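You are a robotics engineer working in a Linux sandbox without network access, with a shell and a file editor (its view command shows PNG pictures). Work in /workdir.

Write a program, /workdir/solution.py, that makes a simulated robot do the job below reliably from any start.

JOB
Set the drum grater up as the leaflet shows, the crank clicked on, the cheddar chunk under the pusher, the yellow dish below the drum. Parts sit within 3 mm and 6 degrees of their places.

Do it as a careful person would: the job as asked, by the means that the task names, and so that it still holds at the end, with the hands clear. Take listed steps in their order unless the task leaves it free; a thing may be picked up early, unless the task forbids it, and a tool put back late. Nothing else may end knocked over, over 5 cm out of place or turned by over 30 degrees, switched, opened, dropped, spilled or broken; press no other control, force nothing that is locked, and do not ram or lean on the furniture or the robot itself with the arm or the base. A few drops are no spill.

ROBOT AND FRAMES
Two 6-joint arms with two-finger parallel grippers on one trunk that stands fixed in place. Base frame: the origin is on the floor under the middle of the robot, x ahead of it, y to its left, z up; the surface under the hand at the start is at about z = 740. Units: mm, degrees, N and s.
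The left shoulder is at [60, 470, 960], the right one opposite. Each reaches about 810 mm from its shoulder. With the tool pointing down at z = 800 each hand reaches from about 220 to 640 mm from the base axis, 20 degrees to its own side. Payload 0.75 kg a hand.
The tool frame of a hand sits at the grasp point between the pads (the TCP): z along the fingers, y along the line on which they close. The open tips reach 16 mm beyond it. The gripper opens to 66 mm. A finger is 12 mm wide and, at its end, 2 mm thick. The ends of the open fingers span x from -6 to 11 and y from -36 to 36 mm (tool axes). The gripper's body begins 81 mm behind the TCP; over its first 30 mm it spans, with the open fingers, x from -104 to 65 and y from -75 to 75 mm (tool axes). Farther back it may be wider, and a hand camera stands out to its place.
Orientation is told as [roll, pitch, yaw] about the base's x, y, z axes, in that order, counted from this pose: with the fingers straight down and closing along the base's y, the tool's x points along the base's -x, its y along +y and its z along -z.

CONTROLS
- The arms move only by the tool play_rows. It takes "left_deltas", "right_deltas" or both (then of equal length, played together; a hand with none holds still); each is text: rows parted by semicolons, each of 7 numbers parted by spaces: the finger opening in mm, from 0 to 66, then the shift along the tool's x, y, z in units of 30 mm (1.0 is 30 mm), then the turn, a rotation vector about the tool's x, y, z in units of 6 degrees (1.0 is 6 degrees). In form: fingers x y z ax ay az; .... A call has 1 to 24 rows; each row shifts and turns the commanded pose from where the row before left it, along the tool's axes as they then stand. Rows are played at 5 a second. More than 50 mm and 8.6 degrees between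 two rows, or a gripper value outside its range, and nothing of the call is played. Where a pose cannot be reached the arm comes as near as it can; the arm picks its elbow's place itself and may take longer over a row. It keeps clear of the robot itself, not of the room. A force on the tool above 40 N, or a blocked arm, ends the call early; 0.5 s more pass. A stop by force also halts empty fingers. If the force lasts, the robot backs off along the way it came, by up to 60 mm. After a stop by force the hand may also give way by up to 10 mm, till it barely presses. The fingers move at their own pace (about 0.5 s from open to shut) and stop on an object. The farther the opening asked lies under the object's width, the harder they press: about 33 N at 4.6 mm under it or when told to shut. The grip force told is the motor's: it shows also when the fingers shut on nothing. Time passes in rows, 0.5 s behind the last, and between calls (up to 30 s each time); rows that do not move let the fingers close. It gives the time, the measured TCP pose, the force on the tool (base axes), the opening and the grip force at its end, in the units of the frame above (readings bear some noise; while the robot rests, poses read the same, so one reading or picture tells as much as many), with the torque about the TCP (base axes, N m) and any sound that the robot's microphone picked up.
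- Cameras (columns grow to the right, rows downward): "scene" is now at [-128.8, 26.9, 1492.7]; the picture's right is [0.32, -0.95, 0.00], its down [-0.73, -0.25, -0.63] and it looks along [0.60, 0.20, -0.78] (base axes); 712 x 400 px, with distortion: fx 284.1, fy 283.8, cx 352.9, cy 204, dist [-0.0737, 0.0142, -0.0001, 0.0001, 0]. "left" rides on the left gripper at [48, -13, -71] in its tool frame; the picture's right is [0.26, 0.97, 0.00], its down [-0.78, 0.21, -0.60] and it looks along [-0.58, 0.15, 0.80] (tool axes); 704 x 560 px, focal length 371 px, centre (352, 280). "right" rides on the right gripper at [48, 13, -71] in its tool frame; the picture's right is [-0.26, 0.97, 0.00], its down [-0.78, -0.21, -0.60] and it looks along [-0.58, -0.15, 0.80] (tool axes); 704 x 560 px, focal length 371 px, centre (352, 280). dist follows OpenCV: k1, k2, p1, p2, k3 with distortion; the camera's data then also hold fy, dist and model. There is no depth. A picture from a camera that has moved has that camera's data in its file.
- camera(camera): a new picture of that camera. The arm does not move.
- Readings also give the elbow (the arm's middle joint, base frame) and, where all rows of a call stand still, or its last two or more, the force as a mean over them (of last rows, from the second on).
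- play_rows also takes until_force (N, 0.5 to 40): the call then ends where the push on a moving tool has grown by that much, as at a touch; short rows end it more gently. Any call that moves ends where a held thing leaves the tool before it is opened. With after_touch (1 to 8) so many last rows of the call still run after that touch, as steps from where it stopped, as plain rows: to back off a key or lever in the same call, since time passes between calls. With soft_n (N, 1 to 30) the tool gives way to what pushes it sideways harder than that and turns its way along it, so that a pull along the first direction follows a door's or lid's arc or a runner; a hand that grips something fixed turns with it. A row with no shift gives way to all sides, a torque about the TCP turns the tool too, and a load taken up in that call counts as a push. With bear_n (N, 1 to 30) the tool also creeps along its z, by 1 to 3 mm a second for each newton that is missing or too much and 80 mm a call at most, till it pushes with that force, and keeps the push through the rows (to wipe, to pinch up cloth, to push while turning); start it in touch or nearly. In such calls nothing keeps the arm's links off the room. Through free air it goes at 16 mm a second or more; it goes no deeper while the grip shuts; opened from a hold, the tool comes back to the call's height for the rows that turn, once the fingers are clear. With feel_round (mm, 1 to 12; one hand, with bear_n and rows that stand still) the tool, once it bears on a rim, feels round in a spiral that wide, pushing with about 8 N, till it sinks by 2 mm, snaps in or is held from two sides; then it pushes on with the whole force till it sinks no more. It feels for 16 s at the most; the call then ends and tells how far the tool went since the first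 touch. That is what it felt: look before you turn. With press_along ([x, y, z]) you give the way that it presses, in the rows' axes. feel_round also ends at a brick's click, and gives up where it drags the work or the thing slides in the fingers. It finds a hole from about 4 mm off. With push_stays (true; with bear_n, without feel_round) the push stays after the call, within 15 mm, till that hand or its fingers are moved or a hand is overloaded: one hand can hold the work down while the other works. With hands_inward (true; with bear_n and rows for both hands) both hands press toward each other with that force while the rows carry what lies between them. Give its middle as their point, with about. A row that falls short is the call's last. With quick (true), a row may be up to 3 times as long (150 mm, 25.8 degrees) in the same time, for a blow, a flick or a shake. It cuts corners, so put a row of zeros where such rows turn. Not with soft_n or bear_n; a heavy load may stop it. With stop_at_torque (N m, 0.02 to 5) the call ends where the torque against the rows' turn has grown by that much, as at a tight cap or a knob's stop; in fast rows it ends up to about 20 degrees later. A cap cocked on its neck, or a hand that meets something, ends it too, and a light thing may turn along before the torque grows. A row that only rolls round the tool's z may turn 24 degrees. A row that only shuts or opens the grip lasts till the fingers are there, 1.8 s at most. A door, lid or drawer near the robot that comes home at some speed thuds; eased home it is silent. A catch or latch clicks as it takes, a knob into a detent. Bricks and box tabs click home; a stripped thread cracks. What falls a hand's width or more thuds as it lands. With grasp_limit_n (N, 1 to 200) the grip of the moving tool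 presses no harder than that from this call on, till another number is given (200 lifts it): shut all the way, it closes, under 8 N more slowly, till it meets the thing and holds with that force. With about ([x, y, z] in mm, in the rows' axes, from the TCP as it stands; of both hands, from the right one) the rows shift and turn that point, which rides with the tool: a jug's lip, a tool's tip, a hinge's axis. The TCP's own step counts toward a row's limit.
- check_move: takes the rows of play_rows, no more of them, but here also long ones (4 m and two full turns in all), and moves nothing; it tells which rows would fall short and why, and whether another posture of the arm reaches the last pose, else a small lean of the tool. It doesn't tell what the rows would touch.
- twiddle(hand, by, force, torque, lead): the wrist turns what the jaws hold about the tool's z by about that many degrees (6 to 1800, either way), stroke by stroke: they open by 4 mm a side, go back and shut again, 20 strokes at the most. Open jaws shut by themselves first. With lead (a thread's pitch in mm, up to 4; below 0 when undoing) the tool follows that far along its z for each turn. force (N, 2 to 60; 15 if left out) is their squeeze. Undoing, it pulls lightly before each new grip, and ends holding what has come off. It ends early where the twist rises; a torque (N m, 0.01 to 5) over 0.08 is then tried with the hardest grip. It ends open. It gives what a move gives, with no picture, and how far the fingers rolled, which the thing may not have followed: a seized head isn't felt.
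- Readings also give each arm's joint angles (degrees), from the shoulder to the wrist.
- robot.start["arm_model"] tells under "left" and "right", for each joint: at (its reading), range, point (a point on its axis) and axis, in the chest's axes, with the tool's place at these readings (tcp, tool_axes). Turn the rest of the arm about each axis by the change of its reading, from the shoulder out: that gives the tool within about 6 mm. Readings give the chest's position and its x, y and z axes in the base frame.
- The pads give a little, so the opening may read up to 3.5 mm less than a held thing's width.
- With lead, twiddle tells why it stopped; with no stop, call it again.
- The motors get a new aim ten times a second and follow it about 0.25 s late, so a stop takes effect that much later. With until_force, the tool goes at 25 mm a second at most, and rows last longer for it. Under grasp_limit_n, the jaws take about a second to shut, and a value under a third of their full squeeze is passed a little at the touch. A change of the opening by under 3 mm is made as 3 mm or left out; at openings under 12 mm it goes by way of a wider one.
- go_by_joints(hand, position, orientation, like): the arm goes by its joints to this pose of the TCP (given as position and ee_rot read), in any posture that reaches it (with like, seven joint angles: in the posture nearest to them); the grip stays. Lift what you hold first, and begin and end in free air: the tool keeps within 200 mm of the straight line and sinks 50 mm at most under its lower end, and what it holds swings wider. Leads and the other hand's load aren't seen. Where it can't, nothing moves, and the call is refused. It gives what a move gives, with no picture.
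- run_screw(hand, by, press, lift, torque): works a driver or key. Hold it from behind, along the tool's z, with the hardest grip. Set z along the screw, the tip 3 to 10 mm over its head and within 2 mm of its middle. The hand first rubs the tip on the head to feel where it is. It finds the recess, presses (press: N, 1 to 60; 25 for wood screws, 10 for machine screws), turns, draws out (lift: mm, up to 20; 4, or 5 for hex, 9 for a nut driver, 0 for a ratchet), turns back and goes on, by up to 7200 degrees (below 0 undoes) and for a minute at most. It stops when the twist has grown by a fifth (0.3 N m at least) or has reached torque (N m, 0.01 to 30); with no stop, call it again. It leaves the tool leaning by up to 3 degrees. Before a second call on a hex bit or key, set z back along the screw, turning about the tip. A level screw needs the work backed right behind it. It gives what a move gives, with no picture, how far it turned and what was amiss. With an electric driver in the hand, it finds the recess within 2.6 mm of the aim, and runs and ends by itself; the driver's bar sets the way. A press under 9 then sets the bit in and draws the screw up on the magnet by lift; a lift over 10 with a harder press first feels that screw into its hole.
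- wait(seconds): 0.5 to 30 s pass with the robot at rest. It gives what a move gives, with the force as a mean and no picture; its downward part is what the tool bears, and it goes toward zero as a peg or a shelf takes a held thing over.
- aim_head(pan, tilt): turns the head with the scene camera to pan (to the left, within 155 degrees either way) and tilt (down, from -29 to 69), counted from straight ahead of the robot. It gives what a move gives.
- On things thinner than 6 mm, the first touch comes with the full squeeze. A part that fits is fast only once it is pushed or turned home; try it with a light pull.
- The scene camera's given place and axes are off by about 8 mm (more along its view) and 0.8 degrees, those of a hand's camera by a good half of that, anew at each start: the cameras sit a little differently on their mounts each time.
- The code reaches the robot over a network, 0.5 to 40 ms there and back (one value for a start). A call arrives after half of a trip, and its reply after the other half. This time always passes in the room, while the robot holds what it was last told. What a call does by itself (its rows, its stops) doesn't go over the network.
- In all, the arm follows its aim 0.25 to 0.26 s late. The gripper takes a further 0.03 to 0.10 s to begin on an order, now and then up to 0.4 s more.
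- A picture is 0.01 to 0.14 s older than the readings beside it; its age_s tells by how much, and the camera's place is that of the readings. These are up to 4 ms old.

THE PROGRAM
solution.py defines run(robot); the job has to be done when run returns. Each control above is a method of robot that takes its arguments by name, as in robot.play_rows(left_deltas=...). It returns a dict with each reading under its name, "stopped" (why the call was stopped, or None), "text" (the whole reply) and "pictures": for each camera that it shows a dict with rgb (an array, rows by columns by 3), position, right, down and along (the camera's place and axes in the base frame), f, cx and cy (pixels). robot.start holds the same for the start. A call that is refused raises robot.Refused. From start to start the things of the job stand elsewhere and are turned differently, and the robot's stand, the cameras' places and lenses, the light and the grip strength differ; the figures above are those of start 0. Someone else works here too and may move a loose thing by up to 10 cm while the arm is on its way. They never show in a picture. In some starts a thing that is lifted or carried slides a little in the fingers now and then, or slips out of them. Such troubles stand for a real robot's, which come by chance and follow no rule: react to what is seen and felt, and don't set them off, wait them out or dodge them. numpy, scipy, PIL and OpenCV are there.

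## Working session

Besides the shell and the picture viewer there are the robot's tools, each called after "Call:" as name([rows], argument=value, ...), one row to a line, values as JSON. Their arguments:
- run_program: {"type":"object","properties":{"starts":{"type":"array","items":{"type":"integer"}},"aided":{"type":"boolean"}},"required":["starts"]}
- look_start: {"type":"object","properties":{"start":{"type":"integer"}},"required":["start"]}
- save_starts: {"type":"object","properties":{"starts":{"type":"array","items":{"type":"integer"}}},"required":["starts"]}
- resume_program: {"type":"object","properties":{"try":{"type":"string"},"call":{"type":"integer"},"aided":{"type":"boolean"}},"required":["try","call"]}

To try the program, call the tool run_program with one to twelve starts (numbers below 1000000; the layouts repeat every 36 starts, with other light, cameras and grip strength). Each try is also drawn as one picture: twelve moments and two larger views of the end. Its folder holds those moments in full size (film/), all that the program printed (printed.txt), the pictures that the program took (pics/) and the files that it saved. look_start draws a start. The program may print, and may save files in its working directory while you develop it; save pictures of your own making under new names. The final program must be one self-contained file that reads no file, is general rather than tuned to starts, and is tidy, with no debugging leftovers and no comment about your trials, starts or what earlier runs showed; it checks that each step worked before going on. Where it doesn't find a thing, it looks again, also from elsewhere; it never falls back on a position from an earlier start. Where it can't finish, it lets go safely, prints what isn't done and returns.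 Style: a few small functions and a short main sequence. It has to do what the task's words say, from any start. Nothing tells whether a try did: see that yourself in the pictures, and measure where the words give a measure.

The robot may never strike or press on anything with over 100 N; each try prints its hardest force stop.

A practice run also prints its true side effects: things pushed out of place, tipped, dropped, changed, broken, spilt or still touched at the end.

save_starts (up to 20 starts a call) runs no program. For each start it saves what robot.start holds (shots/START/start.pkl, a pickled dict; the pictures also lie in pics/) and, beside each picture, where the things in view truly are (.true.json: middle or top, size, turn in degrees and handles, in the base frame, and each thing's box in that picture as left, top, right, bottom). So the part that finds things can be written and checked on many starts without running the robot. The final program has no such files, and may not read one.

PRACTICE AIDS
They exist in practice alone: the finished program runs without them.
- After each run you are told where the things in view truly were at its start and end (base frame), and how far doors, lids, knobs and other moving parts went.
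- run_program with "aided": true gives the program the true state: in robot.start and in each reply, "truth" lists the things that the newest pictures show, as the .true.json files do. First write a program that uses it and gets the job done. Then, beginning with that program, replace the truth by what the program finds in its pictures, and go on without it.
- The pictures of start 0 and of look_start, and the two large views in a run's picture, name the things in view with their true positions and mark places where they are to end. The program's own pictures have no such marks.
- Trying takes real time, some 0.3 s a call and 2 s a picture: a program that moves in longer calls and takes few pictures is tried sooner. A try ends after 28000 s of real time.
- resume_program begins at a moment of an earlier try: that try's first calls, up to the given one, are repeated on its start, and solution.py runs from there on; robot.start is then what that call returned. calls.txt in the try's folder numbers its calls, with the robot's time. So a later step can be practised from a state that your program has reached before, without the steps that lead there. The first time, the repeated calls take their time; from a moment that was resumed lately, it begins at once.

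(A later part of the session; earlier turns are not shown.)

```bash
cd /workdir && cat src/k_skills.py
```

```text
# --------------------------------------------------------------------------------------------------------------- skills

GRIP = {"cheddar": 4}
SEEN = 0.45


def look(rig, camera, *first):
    """Takes a picture and fits all parts to it; gives the quality of each fit."""
    picture = rig.picture(camera)
    return {name: rig.world.track(name, picture) for name in dict.fromkeys([*first, *rig.world.parts])}


def go_and_see(rig, side, points, unlike, sweep):
    """Takes a free hand to a viewpoint that it can get to."""
    rig.arms[side].opening = OPEN
    for distance in (150, 180, 220):
        with suppress(Stuck):
            return rig.travel(side, viewpoint(rig.world, side, points, distance, unlike, sweep))
    raise Stuck(f"no way to a viewpoint for the {side} camera")


def watch(rig, side, points, *names, unlike=(), sweep=()):
    """Looks at some points with a free hand, from other sides too, till it has made out the named parts."""
    unlike, missing = list(unlike), set(names)
    for _ in range(3):
        go_and_see(rig, side, points, unlike, sweep)
        fits = look(rig, side, *names)
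        missing -= {name for name in names if (fits[name] or 0) >= SEEN}
        if not missing:
            return
        for name in missing.intersection(rig.world.undone):
            rig.world.doubt(name, 6)
        unlike.append(rig.world.sight(side, points))
    raise Trouble(f"cannot make out the {' and the '.join(missing)}")


def inspect(rig, name, points, unlike):
    """Looks closely at the points that tell a part's look-alike poses apart, till one of these leads clearly."""
    world, pictures, unlike = rig.world, [], list(unlike)
    body = name if name in world.loose else "housing"
    side = "left" if 4 * points[:, 1].mean() > 3 * world.points(body, 100)[:, 1].mean() else "right"
    park(rig, other(side))
    for _ in range(3):
        watch(rig, side, points, body, unlike=unlike)
        pictures.append(rig.newest)
        if world.read_turn(name, pictures) > 15:
            break
        unlike.append(world.sight(side, points))
    for picture in world.replay(pictures):
        world.track(name, picture)


def pinch(rig, name, side, grasp, force=None):
    """Comes at a part and shuts the fingers on it."""
    world = rig.world
    rig.arms[side].opening, rig.last_pinch = grasp.opening, [(name, grasp.pose)]
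    rig.travel(side, world.joints_for(side, world.pose(name) @ grasp.pose @ shift(z=-STANDOFF)))
    if name in world.loose:
        world.set_down(name, within=4)
    for distance in (22, 8):
        quality = look(rig, side, name)[name]
        if quality is not None and quality < SEEN - 0.05:
            raise Trouble(f"the {name} is not where it was")
        rig.grasps[side] = grasp
        rig.slide(side, world.pose(name) @ grasp.pose @ shift(z=-distance))
    rig.settle(side, world.pose(name) @ grasp.pose, 1.5, 3)
    rig.grip(side, 0, grasp_limit_n=force or GRIP.get(name, 200))
    if not -6 < world.gaps[side] - grasp.width < 5 + 0.5 * abs(grasp.skew):
        raise Trouble(f"the fingers missed the {name}")


def withdraw(rig, side):
    rig.grip(side, rig.grasps.pop(side).opening)
    rig.slide(side, rig.world.pose(side) @ shift(z=-STANDOFF))


def refit_held(world, name, picture):
    """The quality of a held part's best fit near where it was, and a copy of the world with it there."""
    fits = []
    for slide in (1, 4, 8, 8):
        trial = deepcopy(world)
        trial.doubt(name, slide)
        quality = trial.track(name, picture)
        if quality is None and not fits:
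            return 1, trial
        if not fits or (quality or 0) > fits[-1][0] + 0.08:
            fits.append((quality, trial))
        if fits[-1][0] > 0.82:
            break
    return fits[-1]


def search_held(world, name, picture):
    """The same for a part that may have swung far round between the pads."""
    pads = world.pose(world.frames[name].parent) @ PADS
    local = world.pose("room", name) @ pads

    def swung(twist):
        trial = deepcopy(world)
        trial.move(name, local @ se3(twist) @ inv(local))
        trial.loosen(name, [4, 1, 4, 6, 8, 6], pads)
        return trial.track(name, picture) or 0, trial

    return max(map(swung, RANDOM.normal(0, [5, 0, 5, 10, 25, 10], (150, 6))), key=lambda fit: fit[0])


def reread_cheddar(world, picture):
    """The cheddar's broad face is nearly square: sets it a quarter turn on if it clearly fits better so."""
    trials = deepcopy(world), deepcopy(world)
    trials[1].move("cheddar", shift(z=21) @ turn(y=90) @ shift(z=-21))
    for trial in trials:
        trial.doubt("cheddar")
    kept, turned_on = (trial.track("cheddar", picture) for trial in trials)
    if kept and turned_on and turned_on > kept + 0.08:
        world.adopt(trials[1])


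def check_hold(rig, side, may_swing=False):
    """Finds out how a part now sits in the fingers; gives whether that is still much as before."""
    world, name = rig.world, rig.world.held_by(side)
    if world.gaps[side] < rig.grasps[side].width / 3:
        world.forget(name)
        raise Trouble(f"the {name} slipped out")
    before, picture = world.pose(side, name) @ PADS, rig.picture(side)
    quality, best = refit_held(world, name, picture)
    if quality < SEEN and may_swing and (found := search_held(world, name, picture))[0] > 0.75:
        quality, best = found
    if quality < SEEN:
        raise Trouble(f"cannot see how the {name} sits in the fingers")
    world.adopt(best)
    if name == "cheddar":
        reread_cheddar(world, picture)
    return max(apart(world.pose(side, name) @ PADS, before)) < 5


def pick(rig, name, side, grasp):
    """Takes a part up; gives whether it sits in the fingers as planned."""
    world, lift = rig.world, rig.world.way_out(name)
    park(rig, other(side))
    rig.clicked = False
    pinch(rig, name, side, grasp)
    world.take(name, side, grasp)
    rig.slide(side, shift(*lift) @ world.pose(side))
    return check_hold(rig, side, may_swing=True) and not grasp.skew


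def carry(rig, side, pose):
    """Brings the held part to a pose; gives whether it has stayed put in the fingers."""
    if other(side) not in rig.grasps:
        park(rig, other(side))
    rig.travel(side, rig.world.joints_for(side, rig.world.tool_for(side, pose)))
    return check_hold(rig, side, may_swing=True)


def put_down(rig, side, pose):
    world, name = rig.world, rig.world.held_by(side)
    if not carry(rig, side, shift(*UP) @ pose):
        raise Trouble(f"the {name} slid in the fingers")
    rig.slide(side, world.tool_for(side, shift(z=7) @ pose))
    rig.slide(side, world.tool_for(side, shift(z=-1) @ pose), 3, free=False)
    world.set_down(name)
    withdraw(rig, side)
    look(rig, side, name)


def lay_down(rig, side):
    """For a hold that allows no better: lowers the part, fingers down, onto a free place and lets it go."""
    world, name, spots = rig.world, rig.world.held_by(side), TOP[::5]
    depth = max(placed(world.pose(name, side), SHAPES[name].corners)[:, 2].max(), 19)
    room = np.minimum(Obstacles(world, [name]).distance(spots + UP / 2), world.margins[::5]).clip(0, 120)
    tools = shift(*spots.T) @ turn(z=np.arange(0, 360, 45))[:, None] @ shift(z=depth) @ turn(y=180)
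    costs = strain(world.joints_for(side, tools)) + norm(spots - MIDDLE, axis=1) / 110 - room / 12
    tool = tools.reshape(-1, 4, 4)[costs.argmin()]
    rig.travel(side, world.joints_for(side, shift(*UP) @ tool))
    rig.slide(side, tool, 3, free=False)
    world.set_down(name)
    withdraw(rig, side)


def set_aside(rig, name, ghosts):
    """Puts a part, held or not, where it is out of the way and easy to take."""
    move = plan_aside(rig.world, name, ghosts, rig.held(name))
    if not rig.held(name) and not pick(rig, name, move.side, move.grasp):
        move = plan_aside(rig.world, name, ghosts, rig.held(name))
    put_down(rig, move.side, move.pose)


def fetch(rig, name, sides=SIDES):
    """Brings a part before its seat with one of these hands, taking it anew on the table as often as needed."""
    world, seat = rig.world, SEATS[name]
    poses = seat_poses(name, seat)
    for _ in range(8):
        host, held = world.pose(seat.host), rig.held(name)
        off = apart((host @ poses)[:, None], stack_on(world.pose("base"))[name] @ SYMMETRIES[name])[1].min(1)
        costs = np.minimum(off / 5, 2) + np.array([[0 if side in sides else np.inf] for side in SIDES])
        move = plan_transfer(world, name, host @ poses, host[:3, :3] @ seat.entry, costs, held)
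        if not held and not pick(rig, name, move.side, move.grasp):
            continue
        if move.index >= len(poses):
            put_down(rig, move.side, move.pose)
        elif carry(rig, move.side, world.pose(seat.host) @ shift(*seat.entry) @ poses[move.index]):
            return Fitting(rig, name, move.side, replace(seat, pose=poses[move.index]))
    raise Trouble(f"cannot get a good hold of the {name}")


@dataclass
class Fitting:
    """A part in a hand, on its way into its seat; as its backing, the other hand may hold the host against it."""
    rig: Rig
    name: str
    side: str
    seat: Seat
    backing: "Fitting" = None

    def detour(self, gap):
        """The cheddar leans on the round drum, so the chute first goes over its top, then takes that to the middle."""
        world = self.rig.world
        if self.name != "chute" or not world.sits("cheddar"):
            return 0
        top = (world.pose("cheddar", "housing") @ shift(z=42))[:3, 3]
        return np.multiply.outer(np.interp(gap, [13.5, 17], [0, 1]), top * [1, 1, 0])

    def tool(self, gap, aside=0):
        """Where the tool is when the part is that far out of its seat."""
        world, seat = self.rig.world, self.seat
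        offsets = np.multiply.outer(gap, seat.out) + aside + self.detour(gap)
        return world.tool_for(self.side, world.pose(seat.host) @ shift(*offsets.T) @ seat.pose)

    def gap(self):
        return (self.rig.world.pose(self.name, self.seat.host) - self.seat.pose)[:3, 3] @ self.seat.out

    def mouth(self):
        """Points on the part and on its host where the two are nearest."""
        ours, theirs = (self.rig.world.points(name, 1500) for name in (self.name, self.seat.host))
        distances = cdist(ours, theirs)
        return np.r_[ours[np.argsort(distances.min(1))[:60]], theirs[np.argsort(distances.min(0))[:60]]]

    def line_up(self):
        """Holds the part just short of its seat and looks at both with both hands."""
        rig, names = self.rig, (self.seat.host, self.name)
        rig.slide(self.side, self.tool(self.seat.depth + 9))
        points, home = self.mouth(), self.tool(0)
        watch(rig, other(self.side), points, *names, unlike=[rig.world.sight(self.side, points)],
              sweep=[home, home @ shift(z=-STANDOFF)])
        look(rig, self.side, *names)

    def row(self, q, push, aside=0, relax=False):
        """The row to a posture in which the hand pushes the part's leading end toward its seat, and aside."""
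        world, seat = self.rig.world, self.seat
        force = world.pose(seat.host)[:3, :3] @ (aside - np.multiply(push, seat.out))
        tip = world.pose(self.name, self.side) @ shift(z=110 * (self.name == "drum"))
        return self.rig.arms[self.side].row(q, relax, torques(q, force, tip[:3, 3]))

    def brace(self, pushes):
        return [self.row(self.rig.arms[self.side].goal, push, relax=True) for push in pushes]

    def stroke(self, end, force):
        """Moves the part in to this gap; with a force, it also presses on and feels round in a spiral."""
        spread = np.r_[np.zeros(4), np.linspace(0.2, 1, 16 if force else 0), np.zeros(3)]
        rows = np.arange(len(spread))
        phase, pushes = RANDOM.uniform(0, 7) + 1.1 * rows, force * np.interp(rows, [2, 6, 21, 22], [0, 1, 1, 0.4])
        spiral = np.c_[np.cos(phase), np.sin(phase), 0 * phase] @ self.seat.pose[:3, :3].T * spread[:, None]
        tools = self.tool(np.interp(rows, [-1, 3], [self.gap(), end]), 2.5 * spiral)
        path = self.rig.world.joints_for(self.side, tools)
        lines = {self.side: list(map(self.row, path, pushes, 0.25 * force * spiral, rows == rows[-1]))}
        if self.backing:
            lines[self.backing.side] = self.backing.brace(pushes * (rows < rows[-1]))
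        self.rig.play(lines)

    def work_in(self):
        """Goes in stroke by stroke till the part is home or stuck; gives the gap that is left."""
        rig, depth, stalls = self.rig, self.seat.depth, 0
        rig.slide(self.side, self.tool(depth + 2.5), 2.5)
        rig.settle(self.side, self.tool(depth + 2.5), 1, 3)
        while (before := self.gap()) > (2 if stalls else 1) and stalls < 3 and not rig.clicked:
            self.stroke(max(before - 5, -1), (0, 2.5, 5)[stalls])
            gained = before - self.gap()
            stalls = 0 if gained > 3 else stalls + (gained < 1.2 or not stalls)
        self.check_turn()
        return self.gap()

    def check_turn(self):
        """Backs out the way it came if the part has turned far in the fingers."""
        world, outside = self.rig.world, self.tool(self.seat.depth + 22)
        before = world.pose(self.name, self.side)
        check_hold(self.rig, self.side)
        if apart(before, world.pose(self.name, self.side))[1] > 12 and not self.rig.clicked:
            self.rig.slide(self.side, outside, 3, free=False)
            raise Trouble(f"the {self.name} has turned in the fingers")

    def draw_out(self):
        self.rig.slide(self.side, self.tool(self.seat.depth + 9), 3, free=False)
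        self.rig.world.shake()

    def insert(self, within=2.5):
        """Works the part in; where it catches, draws it out and takes a new look."""
        rig, helper, twist = self.rig, other(self.side), 8
        for attempt in range(8):
            if attempt % 2 or (attempt and self.backing):
                for camera in (helper, self.side):
                    look(rig, camera, self.seat.host, self.name)
            elif attempt:
                self.line_up()
            if (gap := self.work_in()) < within or rig.clicked:
                return
            self.draw_out()
            if self.name == "crank" and gap < self.seat.depth - 2 and attempt:  # on the square shaft, but askew
                self.seat = replace(self.seat, pose=self.seat.pose @ turn(z=twist))
                twist = -twist - np.copysign(8, twist)
        raise Trouble(f"the {self.name} does not go in")

    def let_go(self):
        self.rig.world.shake()
        self.rig.world.seat(self.name, self.seat if len(self.seat.spins) > 1 else SEATS[self.name])
        withdraw(self.rig, self.side)


def check_seat(rig, name, side):
    """Sees, with the other hand and with the one that has let it go, that a part sits in its seat."""
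    world, host = rig.world, SEATS[name].host
    world.loosen(name, [0, 0, 4, 0, 0, 0])
    fits = [look(rig, camera, host, name)[name] or 0 for camera in (other(side), side)]
    if min(fits) < SEEN or not world.sits(name):
        world.doubt(name)
        watch(rig, side, world.points(name, 100), host, name, unlike=[world.pose(name)[:3, 2]] * 3)
    if not world.sits(name):
        raise Trouble(f"the {name} does not sit right")
    world.hold_to(name, host, world.nearest_seat(name).pose, 2 * np.array(SEATS[name].play))
```

```bash
cd /workdir && cat src/f_world.py src/j_survey.py
```

```text
# ---------------------------------------------------------------------------------------------------------------- world

WOBBLE = np.array([0.35, 0.35, 0.35, 0.12, 0.12, 0.12])
MODEL_ERROR = np.diag(np.square([0.12, 0.12, 0.12, 0.2, 0.2, 0.2]))
PADS = shift(3, 0, 8)
UP = np.array([0, 0, 40.0])
ON_TABLE = np.array([1e3, 1e3, 0.2, 0.2, 0.2, 1e3])


class World(Belief):
    """The belief about the arms, the cameras and the parts, and how pictures correct it.

    Fixtures are points on all other things; till these have been seen, a lid over the table stands in for them.
    """

    def __init__(self):
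        super().__init__()
        self.joints, self.gaps, self.parts, self.margins, self.failed_grasps = {}, {}, [], None, []
        self.fixtures = np.r_[grid(np.arange(220, 680, 15), np.arange(-500, 700, 15), TABLE + 125),
                              grid(680, np.arange(-500, 700, 15), TABLE + np.arange(0, 280, 15))]
        self.put("scene camera", "room", np.eye(4), [5, 5, 9, 0.6, 0.6, 0.6])
        for side in SIDES:
            self.put(f"{side} 0", "room", SHOULDERS[side], [4, 4, 4, 0.4, 0.4, 0.4])
            for joint, sigma in enumerate((0.5, 0.6, 0.7, 2.7, 2.7, 2.7)):
                self.put(f"{side} {joint + 1}", f"{side} {joint}", np.eye(4), sigma * JOINT_AXES[joint])
            self.put(side, f"{side} 6", FLANGE, WOBBLE)
            self.put(f"{side} camera", side, MOUNTS[side], [3, 3, 5.5, 0.3, 0.3, 0.3])

    def set_arms(self, joints, gaps):
        for side, q in joints.items():
            travel = norm(q - self.joints.get(side, q))
            self.fade(side, np.exp(-travel / 12), WOBBLE)
            for joint, step in enumerate(joint_steps(q)):
                self.frames[f"{side} {joint + 1}"].rest = step
        self.joints, self.gaps = {**self.joints, **joints}, {**self.gaps, **gaps}

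    def replay(self, pictures):
        """Goes through earlier pictures with the arms set as they then were."""
        now = self.joints, self.gaps
        for picture in pictures:
            self.set_arms(picture.joints, picture.gaps)
            yield picture
        self.set_arms(*now)

    def offsets(self, side):
        """True joint angles less their readings."""
        return (log6(np.array([self.frames[f"{side} {joint + 1}"].error for joint in range(6)])) * JOINT_AXES).sum(1)

    def joints_for(self, side, tool):
        """What the joints read when the tool truly is at this pose."""
        return inverse(inv(self.pose(f"{side} 0")) @ tool @ inv(self.frames[side].error)) - self.offsets(side)

    def tool_at(self, side, q):
        return self.pose(f"{side} 0") @ forward(q + self.offsets(side)) @ self.frames[side].error

    def balls(self, side, q=None, gap=None):
        q, gap = self.joints[side] if q is None else q, self.gaps[side] if gap is None else gap
        return placed(self.pose(f"{side} 0"), arm_balls(q + self.offsets(side), gap))

    def held_by(self, side):
        return next((name for name in self.parts if self.frames[name].parent == side), None)

    def add_part(self, name, pose, sigma):
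        self.put(name, "room", pose, sigma)
        self.parts = [part for part in SHAPES if part in self.parts or part == name]

    def forget(self, name):
        """Drops a part, and those that sat on it, from what is known."""
        self.parts = [part for part in self.parts if part not in self.borne_by(name)]

    def adopt(self, trial):
        vars(self).update(vars(trial))

    def borne_by(self, name):
        """A part and all that sit on it."""
        return sum((self.borne_by(child) for child in self.parts if self.frames[child].parent == name), [name])

    @property
    def loose(self):
        return [name for name in SEATS if name in self.parts and self.frames[name].parent == "room"]

    @property
    def undone(self):
        return [name for name in SEATS if not self.sits(name)]

    def nearest_seat(self, name):
        """A part's seat, in the one of its like turns that the part is nearest to; the drum may have any turn."""
        seat, now = SEATS[name], self.pose(name, SEATS[name].host)
        poses = seat.pose @ turn(z=np.arange(0, 360, 0.5)) if name == "drum" else seat_poses(name, seat)
        return replace(seat, pose=poses[apart(now, poses)[1].argmin()])

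    def sits(self, name):
        seat = SEATS[name]
        if name not in self.parts or self.frames[name].parent != seat.host:
            return False
        offset = (self.pose(name, seat.host) - seat.pose)[:3, 3]
        return name == "crank" or (offset @ seat.out < seat.slack[0] and norm(offset) < seat.slack[1])

    def way_out(self, name):
        """The shift that frees a part from the table or from its seat."""
        if self.frames[name].parent == "room":
            return UP * (name != "base")
        seat = SEATS[name]
        return self.pose(seat.host)[:3, :3] @ seat.out * (seat.depth + 15)

    def points(self, name, count):
        return placed(self.pose(name), SHAPES[name].surface[0][:count])

    def sight(self, side, points):
        return unit(points.mean(0) - self.pose(f"{side} camera")[:3, 3])

    def tool_for(self, side, pose):
        """Where a tool is when the part that it holds is at this pose."""
        return pose @ self.pose(side, self.held_by(side))

    def take(self, name, side, grasp):
        """The shut fingers have centred the part between their pads."""
        pads = self.pose(side) @ PADS
        self.attach(name, side)
        self.loosen(name, [0.7, 3, 0.7, 2, 1.5, 2], pads)
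        self.hold_to(name, side, inv(grasp.pose), [1e3, 0.4, 1e3, 1, 1e3, 1], pads)
        pivot = shift(*pads[:3, 3])
        local = self.pose("room", name) @ pivot
        self.move(name, local @ turn(z=0.7 * grasp.skew) @ inv(local))
        self.loosen(name, [0, 0, 0, 0, 0, 0.45 * grasp.skew], pivot)

    def doubt(self, name, slide=4):
        """Allows for a part being about so many mm from where it was thought to be between the pads or in its seat."""
        parent = self.frames[name].parent
        if parent in SIDES:
            self.loosen(name, [slide, 0.2, slide, 0.5, 2.5 * slide, 0.5], self.pose(parent) @ PADS)
        elif parent in SHAPES:
            self.loosen(name, np.hypot(SEATS[name].play, [0, 0, slide, 0, 0, 0]))

    def seat(self, name, seat):
        self.put(name, seat.host, seat.pose, seat.play)

    def shake(self):
        """Allows for what a hand's work on the grater may have shifted."""
        self.loosen("base", [0.7, 0.7, 0, 0, 0, 0.4])
        for name in self.parts:
            if self.frames[name].parent in SHAPES:
                self.fade(name, 0.6, SEATS[name].play)

    def middle(self, name):
        """A frame with the room's axes in a part's middle."""
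        return shift(*placed(self.pose(name), SHAPES[name].centre[None])[0])

    def set_down(self, name, within=np.inf):
        """The part has been left on the table, where it may have shifted a little."""
        self.attach(name, "room")
        self.loosen(name, [2, 2, 2, 2, 2, 2], self.middle(name))
        self.stand(name, within)

    def stand(self, name, within=np.inf):
        """Takes in that a part lies in its nearest rest, unless it is not within so many mm and degrees of that."""
        pose, shape = self.pose(name), SHAPES[name]
        ups = (rests_of(name)[:, None] @ SYMMETRIES[name])[..., 2, :3].reshape(-1, 3)
        up = pose[:3, :3] @ ups[np.argmax(ups @ pose[2, :3])]
        if name == "drum" and abs(pose[2, 2]) < 0.7:
            up = unit([0, 0, 1] - pose[2, 2] * pose[:3, 2])
        centre = self.middle(name)
        level = centre @ turn(*np.degrees(np.cross(up, [0, 0, 1]))) @ inv(centre) @ pose
        level[2, 3] += TABLE - placed(level, shape.corners)[:, 2].min()
        if max(apart(pose, level)) < within:
            self.hold_to(name, "room", level, ON_TABLE * (4 if name == "crank" else 1), centre)

    def unhidden(self, points, camera, but=None, eye=None):
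        """Which points, given in the camera's frame, nothing hides from it, where it is or at the pose eye."""
        room = inv(self.pose(camera) if eye is None else eye)
        faces, hidden, bulky = [], np.zeros(len(points), bool), BALL_RADII > 12
        for side in SIDES:
            own = camera.startswith(side)
            hand = self.pose(side, camera) if own else room @ self.pose(side)
            faces.append(placed(hand, fingers(self.gaps[side], 1.5).faces))
            if not own:
                hidden |= behind_balls(points, placed(room, self.balls(side)[bulky]), BALL_RADII[bulky] + 6)
        for name in self.parts:
            shape, view = SHAPES[name], room @ self.pose(name)
            in_line = norm(np.cross(unit(points), placed(view, shape.centre[None])), axis=1) < shape.radius
            if name not in (but, "chute") and in_line.any():
                faces.append(placed(view, shape.faces))
        return ~hidden & ~behind_faces(points, np.concatenate(faces))

    def edges_in(self, picture, name, view, count):
        """Points on the edges that a picture should show of a part at the pose view; denser on one in its seat."""
        points, directions = outline(SHAPES[name], view, count * (6 if self.frames[name].parent in SHAPES else 1))
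        seen = placed(view, points)
        keep = np.flatnonzero(picture.covers(seen) & self.unhidden(seen, picture.camera, name))
        if len(keep) and np.ptp(picture.project(seen[keep]), axis=0).max() < 20:
            keep = keep[:0]
        return points[keep], directions[keep]

    def track(self, name, picture, least=0.4):
        """Fits a part to a picture and learns from a good fit; gives its quality, or None if the part hardly shows."""
        view, jacobian, cov = self.relative(name, picture.camera)
        cov, twist = cov + MODEL_ERROR, np.zeros(6)
        points, directions = self.edges_in(picture, name, view, 160)
        if len(points) < 30:
            return None
        points, directions = (values[::len(points) // 160 + 1] for values in (points, directions))
        pull = pixel_jacobian(picture, view, points, picture.edge_pixels(view, points, directions)[1])
        if np.mean((pull @ cov * pull).sum(1)) > 2 ** 2:
            twist = search_twist(
                lambda steps, wide: picture.edge_support(view @ steps, points, directions, wide).mean(1), cov)
        points, directions = self.edges_in(picture, name, view @ se3(twist), 400)
        if len(points) < 70:
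            return None
        twist, after, quality = fit_edges(picture, view, points, directions, cov, twist)
        if quality >= least:
            self.fuse(jacobian, cov, twist, after)
        return quality

    def read_turn(self, name, pictures):
        """Turns a part to the one of its look-alike poses whose edges the pictures show best; gives the lead it has."""
        turns, nudges, votes = LOOKALIKES[name], shift(*grid(*[np.linspace(-2, 2, 9)] * 2, 0).T), 0
        for picture in self.replay(pictures):
            supports = (picture.edge_support(view @ nudges, *self.edges_in(picture, name, view, 600), False)
                        for view in self.pose(name, picture.camera) @ turns)
            votes += np.array([(support - 0.25).sum(1).max() for support in supports])
        self.move(name, turns[votes.argmax()])
        self.loosen(name, [0.5, 0.5, 1, 0, 0, 3])
        return votes.max() - np.median(votes)

    def calibrate_mount(self, side, picture):
        """Learns where a hand's camera sits from the outline of the fingers."""
        view, jacobian, cov = self.relative(side, picture.camera)
        cov = cov + np.diag(np.square([0.5, 0.5, 0.5, 0.3, 0.3, 0.3]))
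        points, directions = outline(fingers(self.gaps[side]), view, 700, creases=False)
        keep = (points[:, 2] > -42) & picture.covers(placed(view, points))
        points, directions = points[keep], directions[keep]
        black = cv2.erode(picture.rgb.max(2), np.ones((9, 9)))[None] < 70

        def score(steps, wide):
            support = picture.edge_support(view @ steps, points[::3], directions[::3], wide)
            return (support * picture.read(black, 0, picture.project(placed(view @ steps, points[::3])))).mean(1)

        twist, after, quality = fit_edges(picture, view, points, directions, cov, search_twist(score, cov, 8000))
        if quality > 0.3:
            self.fuse(jacobian, cov, twist, after)
        return quality


# --------------------------------------------------------------------------------------------------------------- survey

OVERVIEWS = {"left": [[-46, -22, 129, 13, 65, 29], [-42, 25, 75, 2, 36, 124], [7, -4, 111, -34, 47, -148]],
             "right": [[32, 0, 94, 0, 88, -54], [53, 34, 56, -15, 51, -140], [2, 0, 120, 69, 48, 95]]}


def park(rig, *sides):
    for side in sorted(sides, key=lambda side: -rig.world.pose(side)[1, 3] * SIDES[side]):
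        if np.abs(rig.world.joints[side] - PARK[side]).max() > 5:
            rig.travel(side, PARK[side])


def clear_posture(world, side, q, scatter):
    """A posture well clear of everything, as near to q as may be after scattering it by so many degrees."""
    spreads = np.linspace(scatter, scatter + 10, 200)[:, None] * [1, 0.7, 0.7, 2, 1.3, 4]
    options = q + spreads * RANDOM.standard_normal(spreads.shape)
    room = Obstacles(world, (), other(side)).clearance(world.balls(side, options, OPEN), BALL_ROOM)
    return options[np.argmax(np.minimum(room, 20) * (joint_room(options) > 8))]


def overview(rig, scatter):
    """Pictures of the whole table from the head and from above with both hands."""
    park(rig, *SIDES)
    rig.read(rig.robot.aim_head(pan=4 + RANDOM.uniform(-scatter, scatter), tilt=50))
    pictures = [rig.picture("scene")]
    for side, postures in OVERVIEWS.items():
        rig.arms[side].opening = OPEN
        for q in postures:
            rig.travel(side, clear_posture(rig.world, side, q, scatter))
            pictures.append(rig.picture(side))
        park(rig, side)
    return pictures


def survey(rig):
    """Finds all parts, looking again from other places for those that it misses."""
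    for scatter in (0, 6, 9):
        missing = Survey(rig.world, overview(rig, scatter), 20 + 5 * scatter).find_parts()
        if not missing:
            return
    raise Trouble(f"cannot find the {' and the '.join(missing)}")
```

View /workdir/runs/058_start332/film.png

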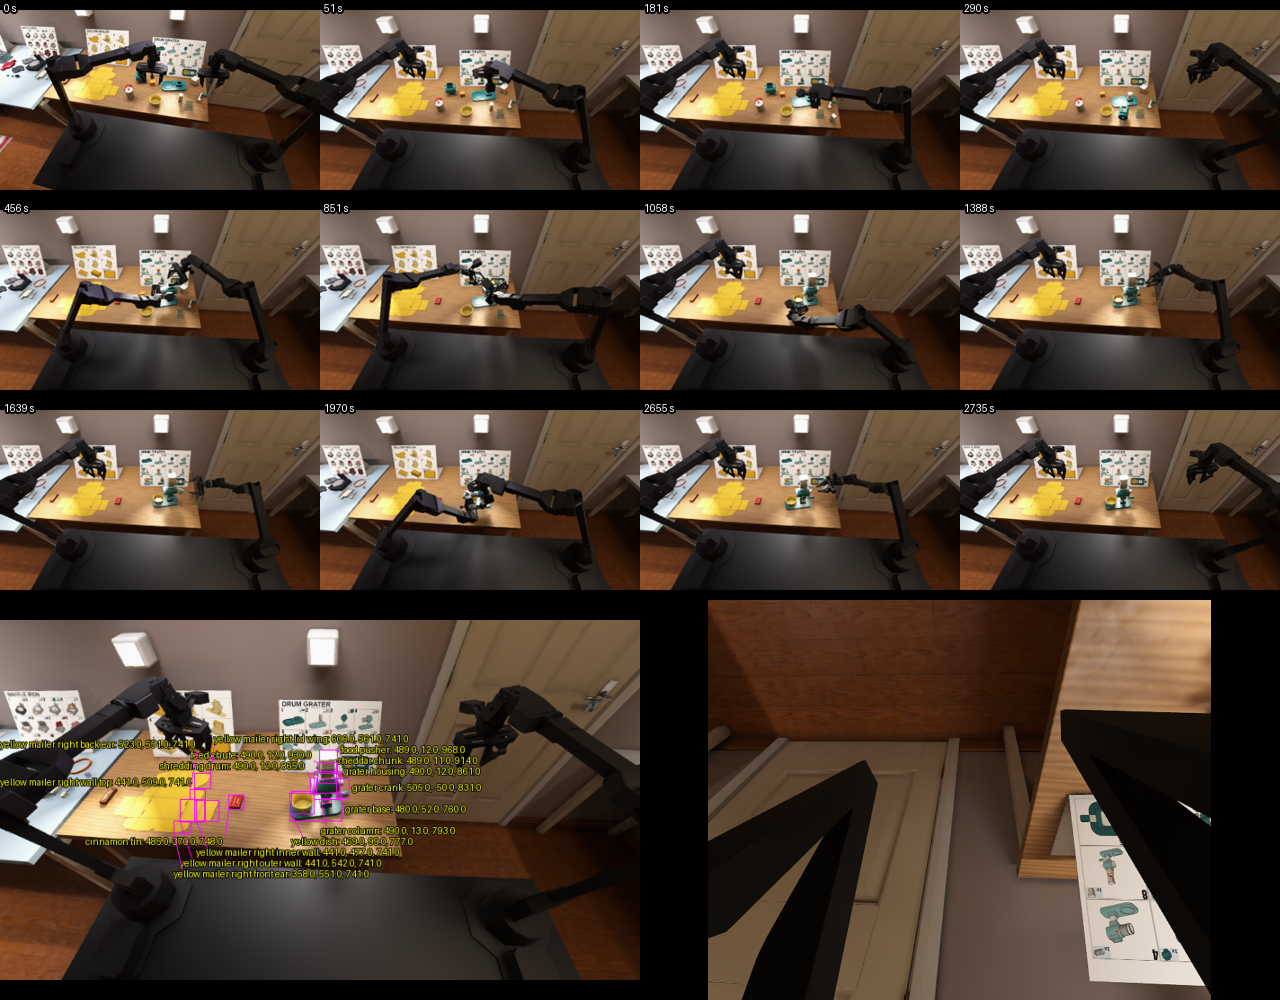

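```bash
cd /workdir && ls runs/058_start332 && sed -n 495,700p runs/058_start332/calls.txt | cut -c1-150 | awk 'NR%1==0' | head -210
```

```text
calls.txt
film
film.png
pics
printed.txt
solution.py
495 1049.0 s play_rows
496 1049.0 s camera
497 1050.3 s play_rows
498 1052.6 s play_rows
499 1052.7 s camera
500 1053.0 s camera
501 1057.7 s play_rows
502 1063.1 s play_rows
503 1063.9 s play_rows
504 1064.9 s aim_head
505 1064.9 s camera
506 1068.8 s play_rows
507 1068.9 s camera
508 1073.8 s play_rows
509 1073.9 s camera
510 1079.4 s play_rows
511 1084.8 s play_rows
512 1088.9 s play_rows
513 1089.0 s camera
514 1094.5 s play_rows
515 1098.0 s play_rows
516 1102.3 s play_rows
517 1102.4 s camera
518 1108.0 s play_rows
519 1109.2 s play_rows
520 1109.2 s camera
521 1114.8 s play_rows
522 1120.1 s play_rows
523 1125.5 s play_rows
524 1126.2 s play_rows
525 1126.2 s camera
526 1131.8 s play_rows
527 1134.2 s play_rows
528 1156.5 s play_rows
529 1156.5 s camera
530 1164.0 s play_rows
531 1169.1 s play_rows
532 1169.1 s camera
533 1171.3 s play_rows
534 1171.3 s camera
535 1173.0 s play_rows
536 1174.4 s play_rows
537 1175.7 s play_rows
538 1177.1 s play_rows
539 1178.8 s play_rows
540 1181.2 s play_rows
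541 1183.2 s play_rows
542 1185.5 s play_rows
543 1190.4 s play_rows
544 1196.2 s play_rows
545 1197.5 s play_rows
546 1197.5 s camera
547 1206.5 s play_rows
548 1207.9 s play_rows
549 1212.9 s play_rows
550 1213.0 s camera
551 1215.2 s play_rows
552 1215.3 s camera
553 1217.0 s play_rows
554 1218.3 s play_rows
555 1219.7 s play_rows
556 1221.1 s play_rows
557 1222.9 s play_rows
558 1225.2 s play_rows
559 1226.4 s play_rows
560 1228.7 s play_rows
561 1233.6 s play_rows
562 1239.3 s play_rows
563 1243.0 s play_rows
564 1243.1 s camera
565 1251.4 s play_rows
566 1255.2 s play_rows
567 1260.0 s play_rows
568 1260.0 s camera
569 1262.5 s play_rows
570 1262.6 s camera
571 1264.3 s play_rows
572 1265.7 s play_rows
573 1267.4 s play_rows
574 1269.8 s play_rows
575 1271.8 s play_rows
576 1274.2 s play_rows
577 1279.1 s play_rows
578 1284.8 s play_rows
579 1288.7 s play_rows
580 1288.8 s camera
581 1297.0 s play_rows
582 1301.0 s play_rows
583 1302.0 s aim_head
584 1302.1 s camera
585 1306.0 s play_rows
586 1306.0 s camera
587 1310.9 s play_rows
588 1311.0 s camera
589 1316.5 s play_rows
590 1321.9 s play_rows
591 1326.0 s play_rows
592 1326.1 s camera
593 1331.6 s play_rows
594 1335.1 s play_rows
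595 1339.2 s play_rows
596 1339.3 s camera
597 1344.8 s play_rows
598 1345.6 s play_rows
599 1345.6 s camera
600 1351.2 s play_rows
601 1356.6 s play_rows
602 1361.5 s play_rows
603 1361.6 s camera
604 1367.0 s play_rows
605 1369.6 s play_rows
606 1387.8 s play_rows
607 1387.8 s camera
608 1393.9 s play_rows
609 1397.4 s play_rows
610 1397.4 s camera
611 1403.8 s play_rows
612 1407.1 s play_rows
613 1407.1 s camera
614 1413.8 s play_rows
615 1415.4 s play_rows
616 1420.2 s play_rows
617 1420.2 s camera
618 1422.5 s play_rows
619 1422.5 s camera
620 1424.2 s play_rows
621 1425.6 s play_rows
622 1426.9 s play_rows
623 1428.3 s play_rows
624 1429.4 s play_rows
625 1432.4 s play_rows
626 1432.4 s camera
627 1434.3 s play_rows
628 1434.4 s camera
629 1436.2 s play_rows
630 1440.5 s play_rows
631 1440.6 s camera
632 1440.8 s camera
633 1442.7 s play_rows
634 1444.1 s play_rows
635 1445.5 s play_rows
636 1447.5 s play_rows
637 1449.5 s play_rows
638 1451.5 s play_rows
639 1456.7 s play_rows
640 1458.6 s play_rows
641 1460.5 s play_rows
642 1462.5 s play_rows
643 1464.5 s play_rows
644 1469.6 s play_rows
645 1474.8 s play_rows
646 1480.1 s play_rows
647 1485.3 s play_rows
648 1490.4 s play_rows
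649 1495.6 s play_rows
650 1500.7 s play_rows
651 1502.7 s play_rows
652 1504.6 s play_rows
653 1509.8 s play_rows
654 1511.7 s play_rows
655 1513.7 s play_rows
656 1515.7 s play_rows
657 1517.6 s play_rows
658 1519.5 s play_rows
659 1519.6 s camera
660 1520.8 s play_rows
661 1523.2 s play_rows
662 1523.2 s camera
663 1523.8 s camera
664 1530.4 s play_rows
665 1535.8 s play_rows
666 1539.3 s play_rows
667 1539.4 s camera
668 1543.8 s play_rows
669 1549.3 s play_rows
670 1550.6 s play_rows
671 1551.7 s aim_head
672 1551.7 s camera
673 1555.6 s play_rows
674 1555.6 s camera
675 1560.6 s play_rows
676 1560.6 s camera
677 1566.3 s play_rows
678 1571.6 s play_rows
679 1575.8 s play_rows
680 1575.8 s camera
681 1581.3 s play_rows
682 1584.8 s play_rows
683 1589.0 s play_rows
684 1589.0 s camera
685 1594.5 s play_rows
686 1595.2 s play_rows
687 1595.3 s camera
688 1600.8 s play_rows
689 1606.2 s play_rows
690 1610.1 s play_rows
691 1610.2 s camera
692 1615.7 s play_rows
693 1618.1 s play_rows
694 1639.4 s play_rows
695 1639.4 s camera
696 1645.7 s play_rows
697 1650.2 s play_rows
698 1650.2 s camera
699 1652.4 s play_rows
700 1652.4 s camera
```

```bash
cd /workdir && cat src/g_finding.py; cat build.sh; ls *.py
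```

```text
# -------------------------------------------------------------------------------------------------------------- finding

COLOURS = {  # mean and spread of a picture's tones, counted from those of the table
    "wood": ((-0.05, -0.02, 0), (0.3, 0.14, 0.03)), "any": ((-0.5, -0.1, -0.05), (0.8, 0.6, 0.25)),
    "teal": ((-0.3, -1.05, 0.25), (0.5, 0.35, 0.13)), "yellow": ((-0.15, 0.45, 0.27), (0.4, 0.25, 0.1)),
    "orange": ((-0.25, 0.6, 0.17), (0.5, 0.35, 0.1)), "white": ((0.15, -0.45, -0.055), (0.4, 0.25, 0.03)),
    "steel": ((-0.3, -0.13, -0.04), (0.3, 0.2, 0.035)), "clear": ((-0.3, -0.33, 0), (0.3, 0.17, 0.035))}
SIGHTS = (turn(z=137.508 * np.arange(200)) @ turn(y=np.degrees(np.arccos(np.linspace(-0.995, 0.995, 200)))))
CELL = 6
TOP_X, TOP_Y = np.arange(200, 860, CELL), np.arange(-420, 620, CELL)
TOP = grid(TOP_X, TOP_Y, TABLE)
IN_REACH = (TOP[:, 0] < 770) & (np.hypot(TOP[:, 0] - 60, np.abs(TOP[:, 1]) - 470) < 790)
FOUND = 0.5
SEARCH_ORDER = "base", "housing", "dish", "drum", "cheddar", "pusher", "column", "crank", "chute"


@cache
def aspects(name):
    """For each line of sight to a part: points on its edges, their directions, points on its faces, their colours."""
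    shape, found = SHAPES[name], []
    surface, faces = (values[:250] for values in shape.surface)
    colours = np.array([list(COLOURS).index(colour) for colour in shape.colours[faces]])
    for view in inv(shift(*shape.centre) @ SIGHTS @ shift(z=-300 - 3 * shape.radius)):
        points, directions = outline(shape, view, 120)
        edges = np.linspace(0, len(points) - 1, 44).astype(int)
        spots = np.resize(np.flatnonzero(~behind_faces(placed(view, surface), placed(view, shape.faces))), 20)
        found.append((points[edges], directions[edges], surface[spots], colours[spots]))
    return [np.array(values) for values in zip(*found)]


@cache
def tumbles_of(name):
    """Grounded poses with every side of a part up, in one of which it lies if it has fallen against something."""
    poses = []
    for pose in inv(SIGHTS):
        if all((SYMMETRIES[name][:, :3, :3] @ pose[2, :3] @ known[2, :3]).max() < 0.98 for known in poses):
            poses.append(grounded(name, pose))
    return np.array(poses)


def turned(name, rest):
    """A part's rest at all the turns about the vertical in which it looks different."""
    period = 360 / (rest[2, :3] @ SYMMETRIES[name][:, :3, :3] @ rest[2, :3] > 0.99).sum()
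    count = round(period / min(700 / SHAPES[name].radius, 15))
    return turn(z=np.arange(count) * period / count) @ rest


def top_cells(points):
    """Which of the places on the table's top lie under the points."""
    cells = np.clip(np.rint((points - TOP[0])[..., :2] / CELL), 0, [len(TOP_X) - 1, len(TOP_Y) - 1])
    return cells.astype(int) @ [len(TOP_Y), 1]


def pooled(results):
    """Weighted mean of the values from several views, drawn toward zero where few of them count."""
    return sum(values * weights for values, weights in results) / (sum(weights for _, weights in results) + 0.5)


def spread_out(points, costs, count, spacing):
    """The cheapest points that keep some distance from each other."""
    chosen = []
    while len(chosen) < count and np.isfinite(costs).any():
        chosen.append(points[np.argmin(costs)])
        costs = np.where(norm(points - chosen[-1], axis=1) < spacing, np.inf, costs)
    return np.reshape(chosen, (-1, 3))


def table_edge(wood, inward):
    """How far each place lies inside the straight edge, facing about this way, that best parts wood from the rest."""
    depths = turn(z=inward + np.arange(-6, 6.1, 0.5))[:, :3, 0] @ TOP.T
    order = np.argsort(-depths)
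    angle, rank = np.unravel_index(wood[order].cumsum(1).argmax(), order.shape)
    return depths[angle] - depths[angle, order[angle, rank]]


def past_robot(world, picture):
    """Which pixels show neither the fingers nor an arm."""
    free, eye = np.ones(picture.rgb.shape[:2], np.uint8), inv(world.pose(picture.camera))
    for side in SIDES:
        if picture.camera.startswith(side):
            for face in placed(world.pose(side, picture.camera), fingers(world.gaps[side], 2.5).faces):
                cv2.fillConvexPoly(free, picture.project(face).astype(np.int32), 0)
            continue
        for ball, radius in zip(placed(eye, world.balls(side)), BALL_RADII + 8):
            if ball[2] > 2 * radius:
                cv2.circle(free, picture.project(ball).astype(int).tolist(), int(radius * picture.f / ball[2]), 0, -1)
    return free


def tints_of(tones):
    """For each colour, how likely each pixel is to have that rather than the table's or any other."""
    odds = []
    for mean, spread in np.float32(list(COLOURS.values())):
        odds.append(np.exp(-0.5 * cv2.transform(np.square((tones - mean) / spread), np.ones((1, 3)))) / spread.prod())
    odds[0] *= 3
    return np.array([packed(own / (odds[0] + odds[1] + own * (k > 1) + 1e-9)) for k, own in enumerate(odds)])


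class View:
    """A picture of the table, with how well each pixel suits each colour and where the robot hides the table."""

    def __init__(self, world, picture):
        self.picture = picture
        self.open = self.clear = past_robot(world, picture)[None]
        middle = placed(inv(world.pose(picture.camera)), grid(np.arange(340, 640, 10), np.arange(-170, 360, 10), TABLE))
        wood = picture.read(picture.tones[None], 0, picture.project(middle[self.shows(middle)]))
        self.tints = tints_of(picture.tones - np.median(wood if len(wood) > 20 else picture.tones.reshape(-1, 3), 0))

    def mask(self, things):
        """From now on, leaves out the pixels that show these things, which are given with their poses in the camera."""
        self.clear = self.open.copy()
        for name, view in things:
            corners = placed(view, SHAPES[name].corners)
            if corners[:, 2].min() > 20:
                hull = cv2.convexHull(self.picture.project(corners).astype(np.int32))
                cv2.fillConvexPoly(self.clear[0], hull, 0)
                cv2.polylines(self.clear[0], [hull], True, 0, 9)

    def shows(self, points):
        """Which points, given in the camera's frame, fall on pixels that show neither the robot nor masked things."""
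        return self.picture.covers(points) & (self.picture.read(self.clear, 0, self.picture.project(points)) > 0)

    def blobs(self, name, points):
        """How much more the pixels at some points suit a part's colours than those round them."""
        tints = self.tints[[list(COLOURS).index(colour) for colour in set(SHAPES[name].colours)]].max(0) / FULL
        size = int(0.8 * SHAPES[name].radius * self.picture.f / np.median(points[:, 2]).clip(300))
        contrast = cv2.blur(tints, (size, size)) - cv2.blur(tints, (4 * size, 4 * size))
        return self.picture.read(contrast[None], 0, self.picture.project(points))

    def likeness(self, name, views, nudges):
        """How well a thing's edges and colours match at each pose with each nudge, and the share of it that shows."""
        picture, centres = self.picture, placed(views, SHAPES[name].centre[None])
        sights = (np.einsum("nab,na->nb", views[:, :3, :3], centres[:, 0]) @ SIGHTS[:, :3, 2].T).argmax(1)
        points, directions, spots, colours = (values[sights] for values in aspects(name))
        steps = picture.project(centres + nudges) - picture.project(centres)

        def matches(maps, layers, seen):
            shown = self.shows(seen)
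            values = maps.take(picture.index(layers, picture.project(seen))[:, None]
                               + np.rint(steps).clip(-99, 99).astype(int) @ [[1], [picture.size[0]]], mode="clip")
            sums = (values / FULL @ shown[..., None])[..., 0]
            return sums / (shown.sum(1, keepdims=True) + 1), shown.mean(1, keepdims=True)

        edges, share = matches(picture.edge_maps[1], edge_layers(picture.edge_pixels(views, points, directions)[1]),
                               placed(views, points))
        return edges + 0.5 * matches(self.tints, colours, placed(views, spots))[0], share


class Survey:
    """Pictures of the table from several places, and the search for things in them."""

    def __init__(self, world, pictures, spots):
        self.world, self.spots, self.leaflets = world, spots, np.zeros((0, 4, 4))
        self.views = [View(world, picture) for picture in world.replay(pictures)]

    def eyes(self, count=None, but=()):
        """The first views, with the leaflets and all but some parts masked, each with the room's pose in its camera."""
        world, eyes = self.world, []
        things = [(name, world.pose(name)) for name in world.parts if name not in but]
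        things += [("leaflet", pose) for pose in self.leaflets]
        for picture, view in zip(world.replay([view.picture for view in self.views[:count]]), self.views):
            eyes.append((view, inv(world.pose(picture.camera))))
            view.mask([(name, eyes[-1][1] @ pose) for name, pose in things])
        return eyes

    def vacant(self, points, margin=5):
        """Which points lie neither under a leaflet nor behind it."""
        across, behind, _ = placed(inv(self.leaflets), points).T
        return ((np.abs(across) > 210 + margin) | (behind < -margin)).all(-1)

    def track(self, world, name, count=None):
        """Fits a part to the first views and gives the mean quality, which is drawn down if few of them show it."""
        fits = [world.track(name, picture) for picture in world.replay([view.picture for view in self.views[:count]])]
        fits = [fit for fit in fits if fit is not None]
        return (sum(fits) + 0.15) / (len(fits) + 0.5)

    def places(self, name, eyes, height, count, room):
        """Places on the table, with so much room round them, where a part's colours stand out at this height."""
        centres, taken = TOP + [0, 0, height], Obstacles(self.world, self.world.borne_by(name))
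        hints = pooled([(view.blobs(name, seen := placed(eye, centres)), view.shows(seen)) for view, eye in eyes])
        return spread_out(TOP, -hints * IN_REACH * self.vacant(TOP) * (taken.distance(centres) > room), count, 22)

    def guesses(self, name, eyes, propped):
        """Batches of poses that are worth a trial."""
        if name == "leaflet":
            feet = grid(np.arange(580, 820, 35), np.arange(-250, 900, 35), TABLE)
            return [shift(*feet[self.vacant(feet, 150)].T) @ turn(z=angle) for angle in np.arange(-130, -50, 2.5)]
        centre = SHAPES[name].centre[None]
        if propped:
            places = self.places(name, eyes, placed(tumbles_of(name), centre)[..., 2].mean() + 5, 8, 0)
            return [(shift(*places.T)[:, None] @ turned(name, rest)).reshape(-1, 4, 4) for rest in tumbles_of(name)]
        return [shift(*place) @ turned(name, rest) for rest in rests_of(name)
                for place in self.places(name, eyes, placed(rest, centre)[0, 2], self.spots, 12)]

    def candidates(self, name, eyes, propped):
        """A few unlike poses in which a thing matches the views best."""
        shape, poses, scores, best = SHAPES[name], [], [], []
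        nudges = grid(*[np.arange(-12, 13, 6)] * 2, [2, 15]) if propped else grid(*[np.arange(-15, 16, 5)] * 2, 0)
        for batch in self.guesses(name, eyes, propped):
            merit = pooled([view.likeness(name, eye @ batch, nudges @ eye[:3, :3].T) for view, eye in eyes])
            poses.append(shift(*nudges[merit.argmax(1)].T) @ batch)
            scores.append(merit.max(1))
        poses, scores = np.concatenate(poses), np.concatenate(scores)
        least, probes = 0.8 * scores.max(), shape.centre + 0.5 * shape.radius * np.eye(3)
        while len(best) < (16 if propped else 6) and scores.max() > least:
            best.append(poses[scores.argmax()])
            for twin in placed(best[-1] @ SYMMETRIES[name], probes):
                scores[norm(placed(poses, probes) - twin, axis=2).max(1) < 8 + 0.2 * shape.radius] = 0
        return best

    def polish(self, name, eyes, pose, sigma):
        """The pose, within sigma of the given one, whose edges all views together show best."""
        middle, sights = shift(*placed(pose, SHAPES[name].centre[None])[0]), []
        for view, eye in eyes:
            points, directions = outline(SHAPES[name], eye @ pose, 90)
            if (shown := view.shows(placed(eye @ pose, points))).any():
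                sights.append((view.picture, eye @ middle, points[shown], directions[shown], shown.mean()))

        def score(steps, wide):
            poses = steps @ inv(middle) @ pose
            return pooled([(picture.edge_support(at @ poses, points, directions, wide).mean(1), share)
                           for picture, at, points, directions, share in sights])

        return middle @ se3(search_twist(score, np.diag(np.square(sigma)), 600)) @ inv(middle) @ pose

    def locate(self, name, searched=None, checked=None, propped=False):
        """The quality of a thing's best fit and a copy of the world with it; so many views are searched and checked."""
        eyes = self.eyes(searched, self.world.borne_by(name) + ["base", "dish"] * propped)
        sigma, fits = np.array([5, 5, 5, 8, 8, 8] if propped else [4, 4, 0.5, 0.5, 0.5, 7]), [(0, None)]
        for pose in self.candidates(name, eyes, propped):
            for share in () if searched else (1, 0.5):
                pose = self.polish(name, eyes, pose, share * sigma)
            trial = deepcopy(self.world)
            trial.add_part(name, pose, [1] * 6)
            trial.loosen(name, [15, 15, 1, 1, 1, 5] if searched else 0.5 * sigma, trial.middle(name))
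            trial.stand(name, 4)
            fits.append((self.track(trial, name, checked), trial))
        return max(fits, key=lambda fit: fit[0])

    def find_leaflets(self):
        self.leaflets = self.leaflets[:0]
        for _ in range(2):
            quality, found = self.locate("leaflet", 1, 1)
            if quality < FOUND:
                return
            self.leaflets = np.r_[self.leaflets, [found.pose("leaflet")]]

    def map_table(self):
        """Notes how far each place is from the table's edge, and what stands on the table besides the parts."""
        world, heights = self.world, np.array([0, 7, 15, 23, 31])
        cells = TOP + np.outer(heights, [0, 0, 1])[:, None]
        shown = bare = 0
        for view, eye in self.eyes():
            picture, seen = view.picture, placed(eye, cells)
            counts, wooden = view.shows(seen), picture.read(view.tints, 0, picture.project(seen)) > 0.4 * FULL
            shown, bare = shown + counts, bare + (counts & wooden)
        wood, (x, y, _) = bare[0] - 0.75 * shown[0], TOP.T
        world.margins = np.minimum(table_edge(wood * ((x < 360) & (np.abs(y - 80) < 230)), 0),
                                   table_edge(wood * ((y < -100) & (np.abs(x - 470) < 180)), 90))
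        clutter = cells[1:][(shown[1:] >= 3) & (bare[1:] == 0) & (world.margins > 20)]
        world.fixtures = np.concatenate([clutter, *placed(self.leaflets, SHAPES["leaflet"].surface[0][::2])])

    def confirm(self, name):
        """How well a part fits where it was; from a good fit the world learns."""
        trial = deepcopy(self.world)
        if trial.frames[name].parent == "room":
            trial.set_down(name, within=4)
        elif name == "crank":
            trial.read_turn(name, [view.picture for view in self.views])
        elif not trial.sits(name):
            trial.doubt(name)
        quality = self.track(trial, name)
        if quality > FOUND:
            self.world.adopt(trial)
        return quality

    def search(self, name, least, propped):
        """Takes a part to be where it fits best, if that fit is good enough; gives its quality, or else zero."""
        quality, found = self.locate(name, None if self.world.parts else 1, propped=propped)
        if quality > least + 0.1 * propped:
            self.world.adopt(found)
            return quality
        return 0

    def find_parts(self):
        """Confirms the known parts and searches for the others; gives those that are nowhere to be seen."""
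        world, doubts = self.world, {}
        self.find_leaflets()
        for name in SEARCH_ORDER:
            quality = self.confirm(name) if name in world.parts else 0
            if quality > FOUND:
                continue
            if name in world.parts and world.frames[name].parent != "room":
                self.search(name, max(FOUND + 0.1, quality + 0.25), False)
            elif quality := self.search(name, FOUND, False):
                doubts[name] = quality
            elif name == "base":
                return [name]
            else:
                world.forget(name)
                doubts[name] = FOUND - 0.05
        for name, quality in doubts.items():
            if quality < 0.62 and name != "base":
                self.search(name, quality, True)
        self.find_leaflets()
        self.map_table()
        return [name for name in SEARCH_ORDER if name not in world.parts]


#!/bin/bash
cd /workdir
if [ -z "$1" ]; then cat src/[a-z]_*.py > solution.py; else cat src/[a-z]_*.py dev/common.py dev/exp.py dev/$1.py > solution.py; fi
python3 -m py_compile solution.py && wc -l solution.py
ba.py
devarm.py
devlib.py
devmesh.py
devmodels.py
drops.py
dry.py
drydbg.py
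ed.py
edge.py
edge2.py
edge3.py
edge4.py
eq.py
fing.py
fitdev.py
fr.py
kin.py
lib.py
lint.py
mem.py
mem2.py
mkworlds.py
ov.py
press.py
press2.py
pt.py
q.py
rt.py
say.py
show.py
solution.py
st1.py
st2.py
stops.py
sv.py
sv2.py
t.py
t2.py
tab.py
up.py
```

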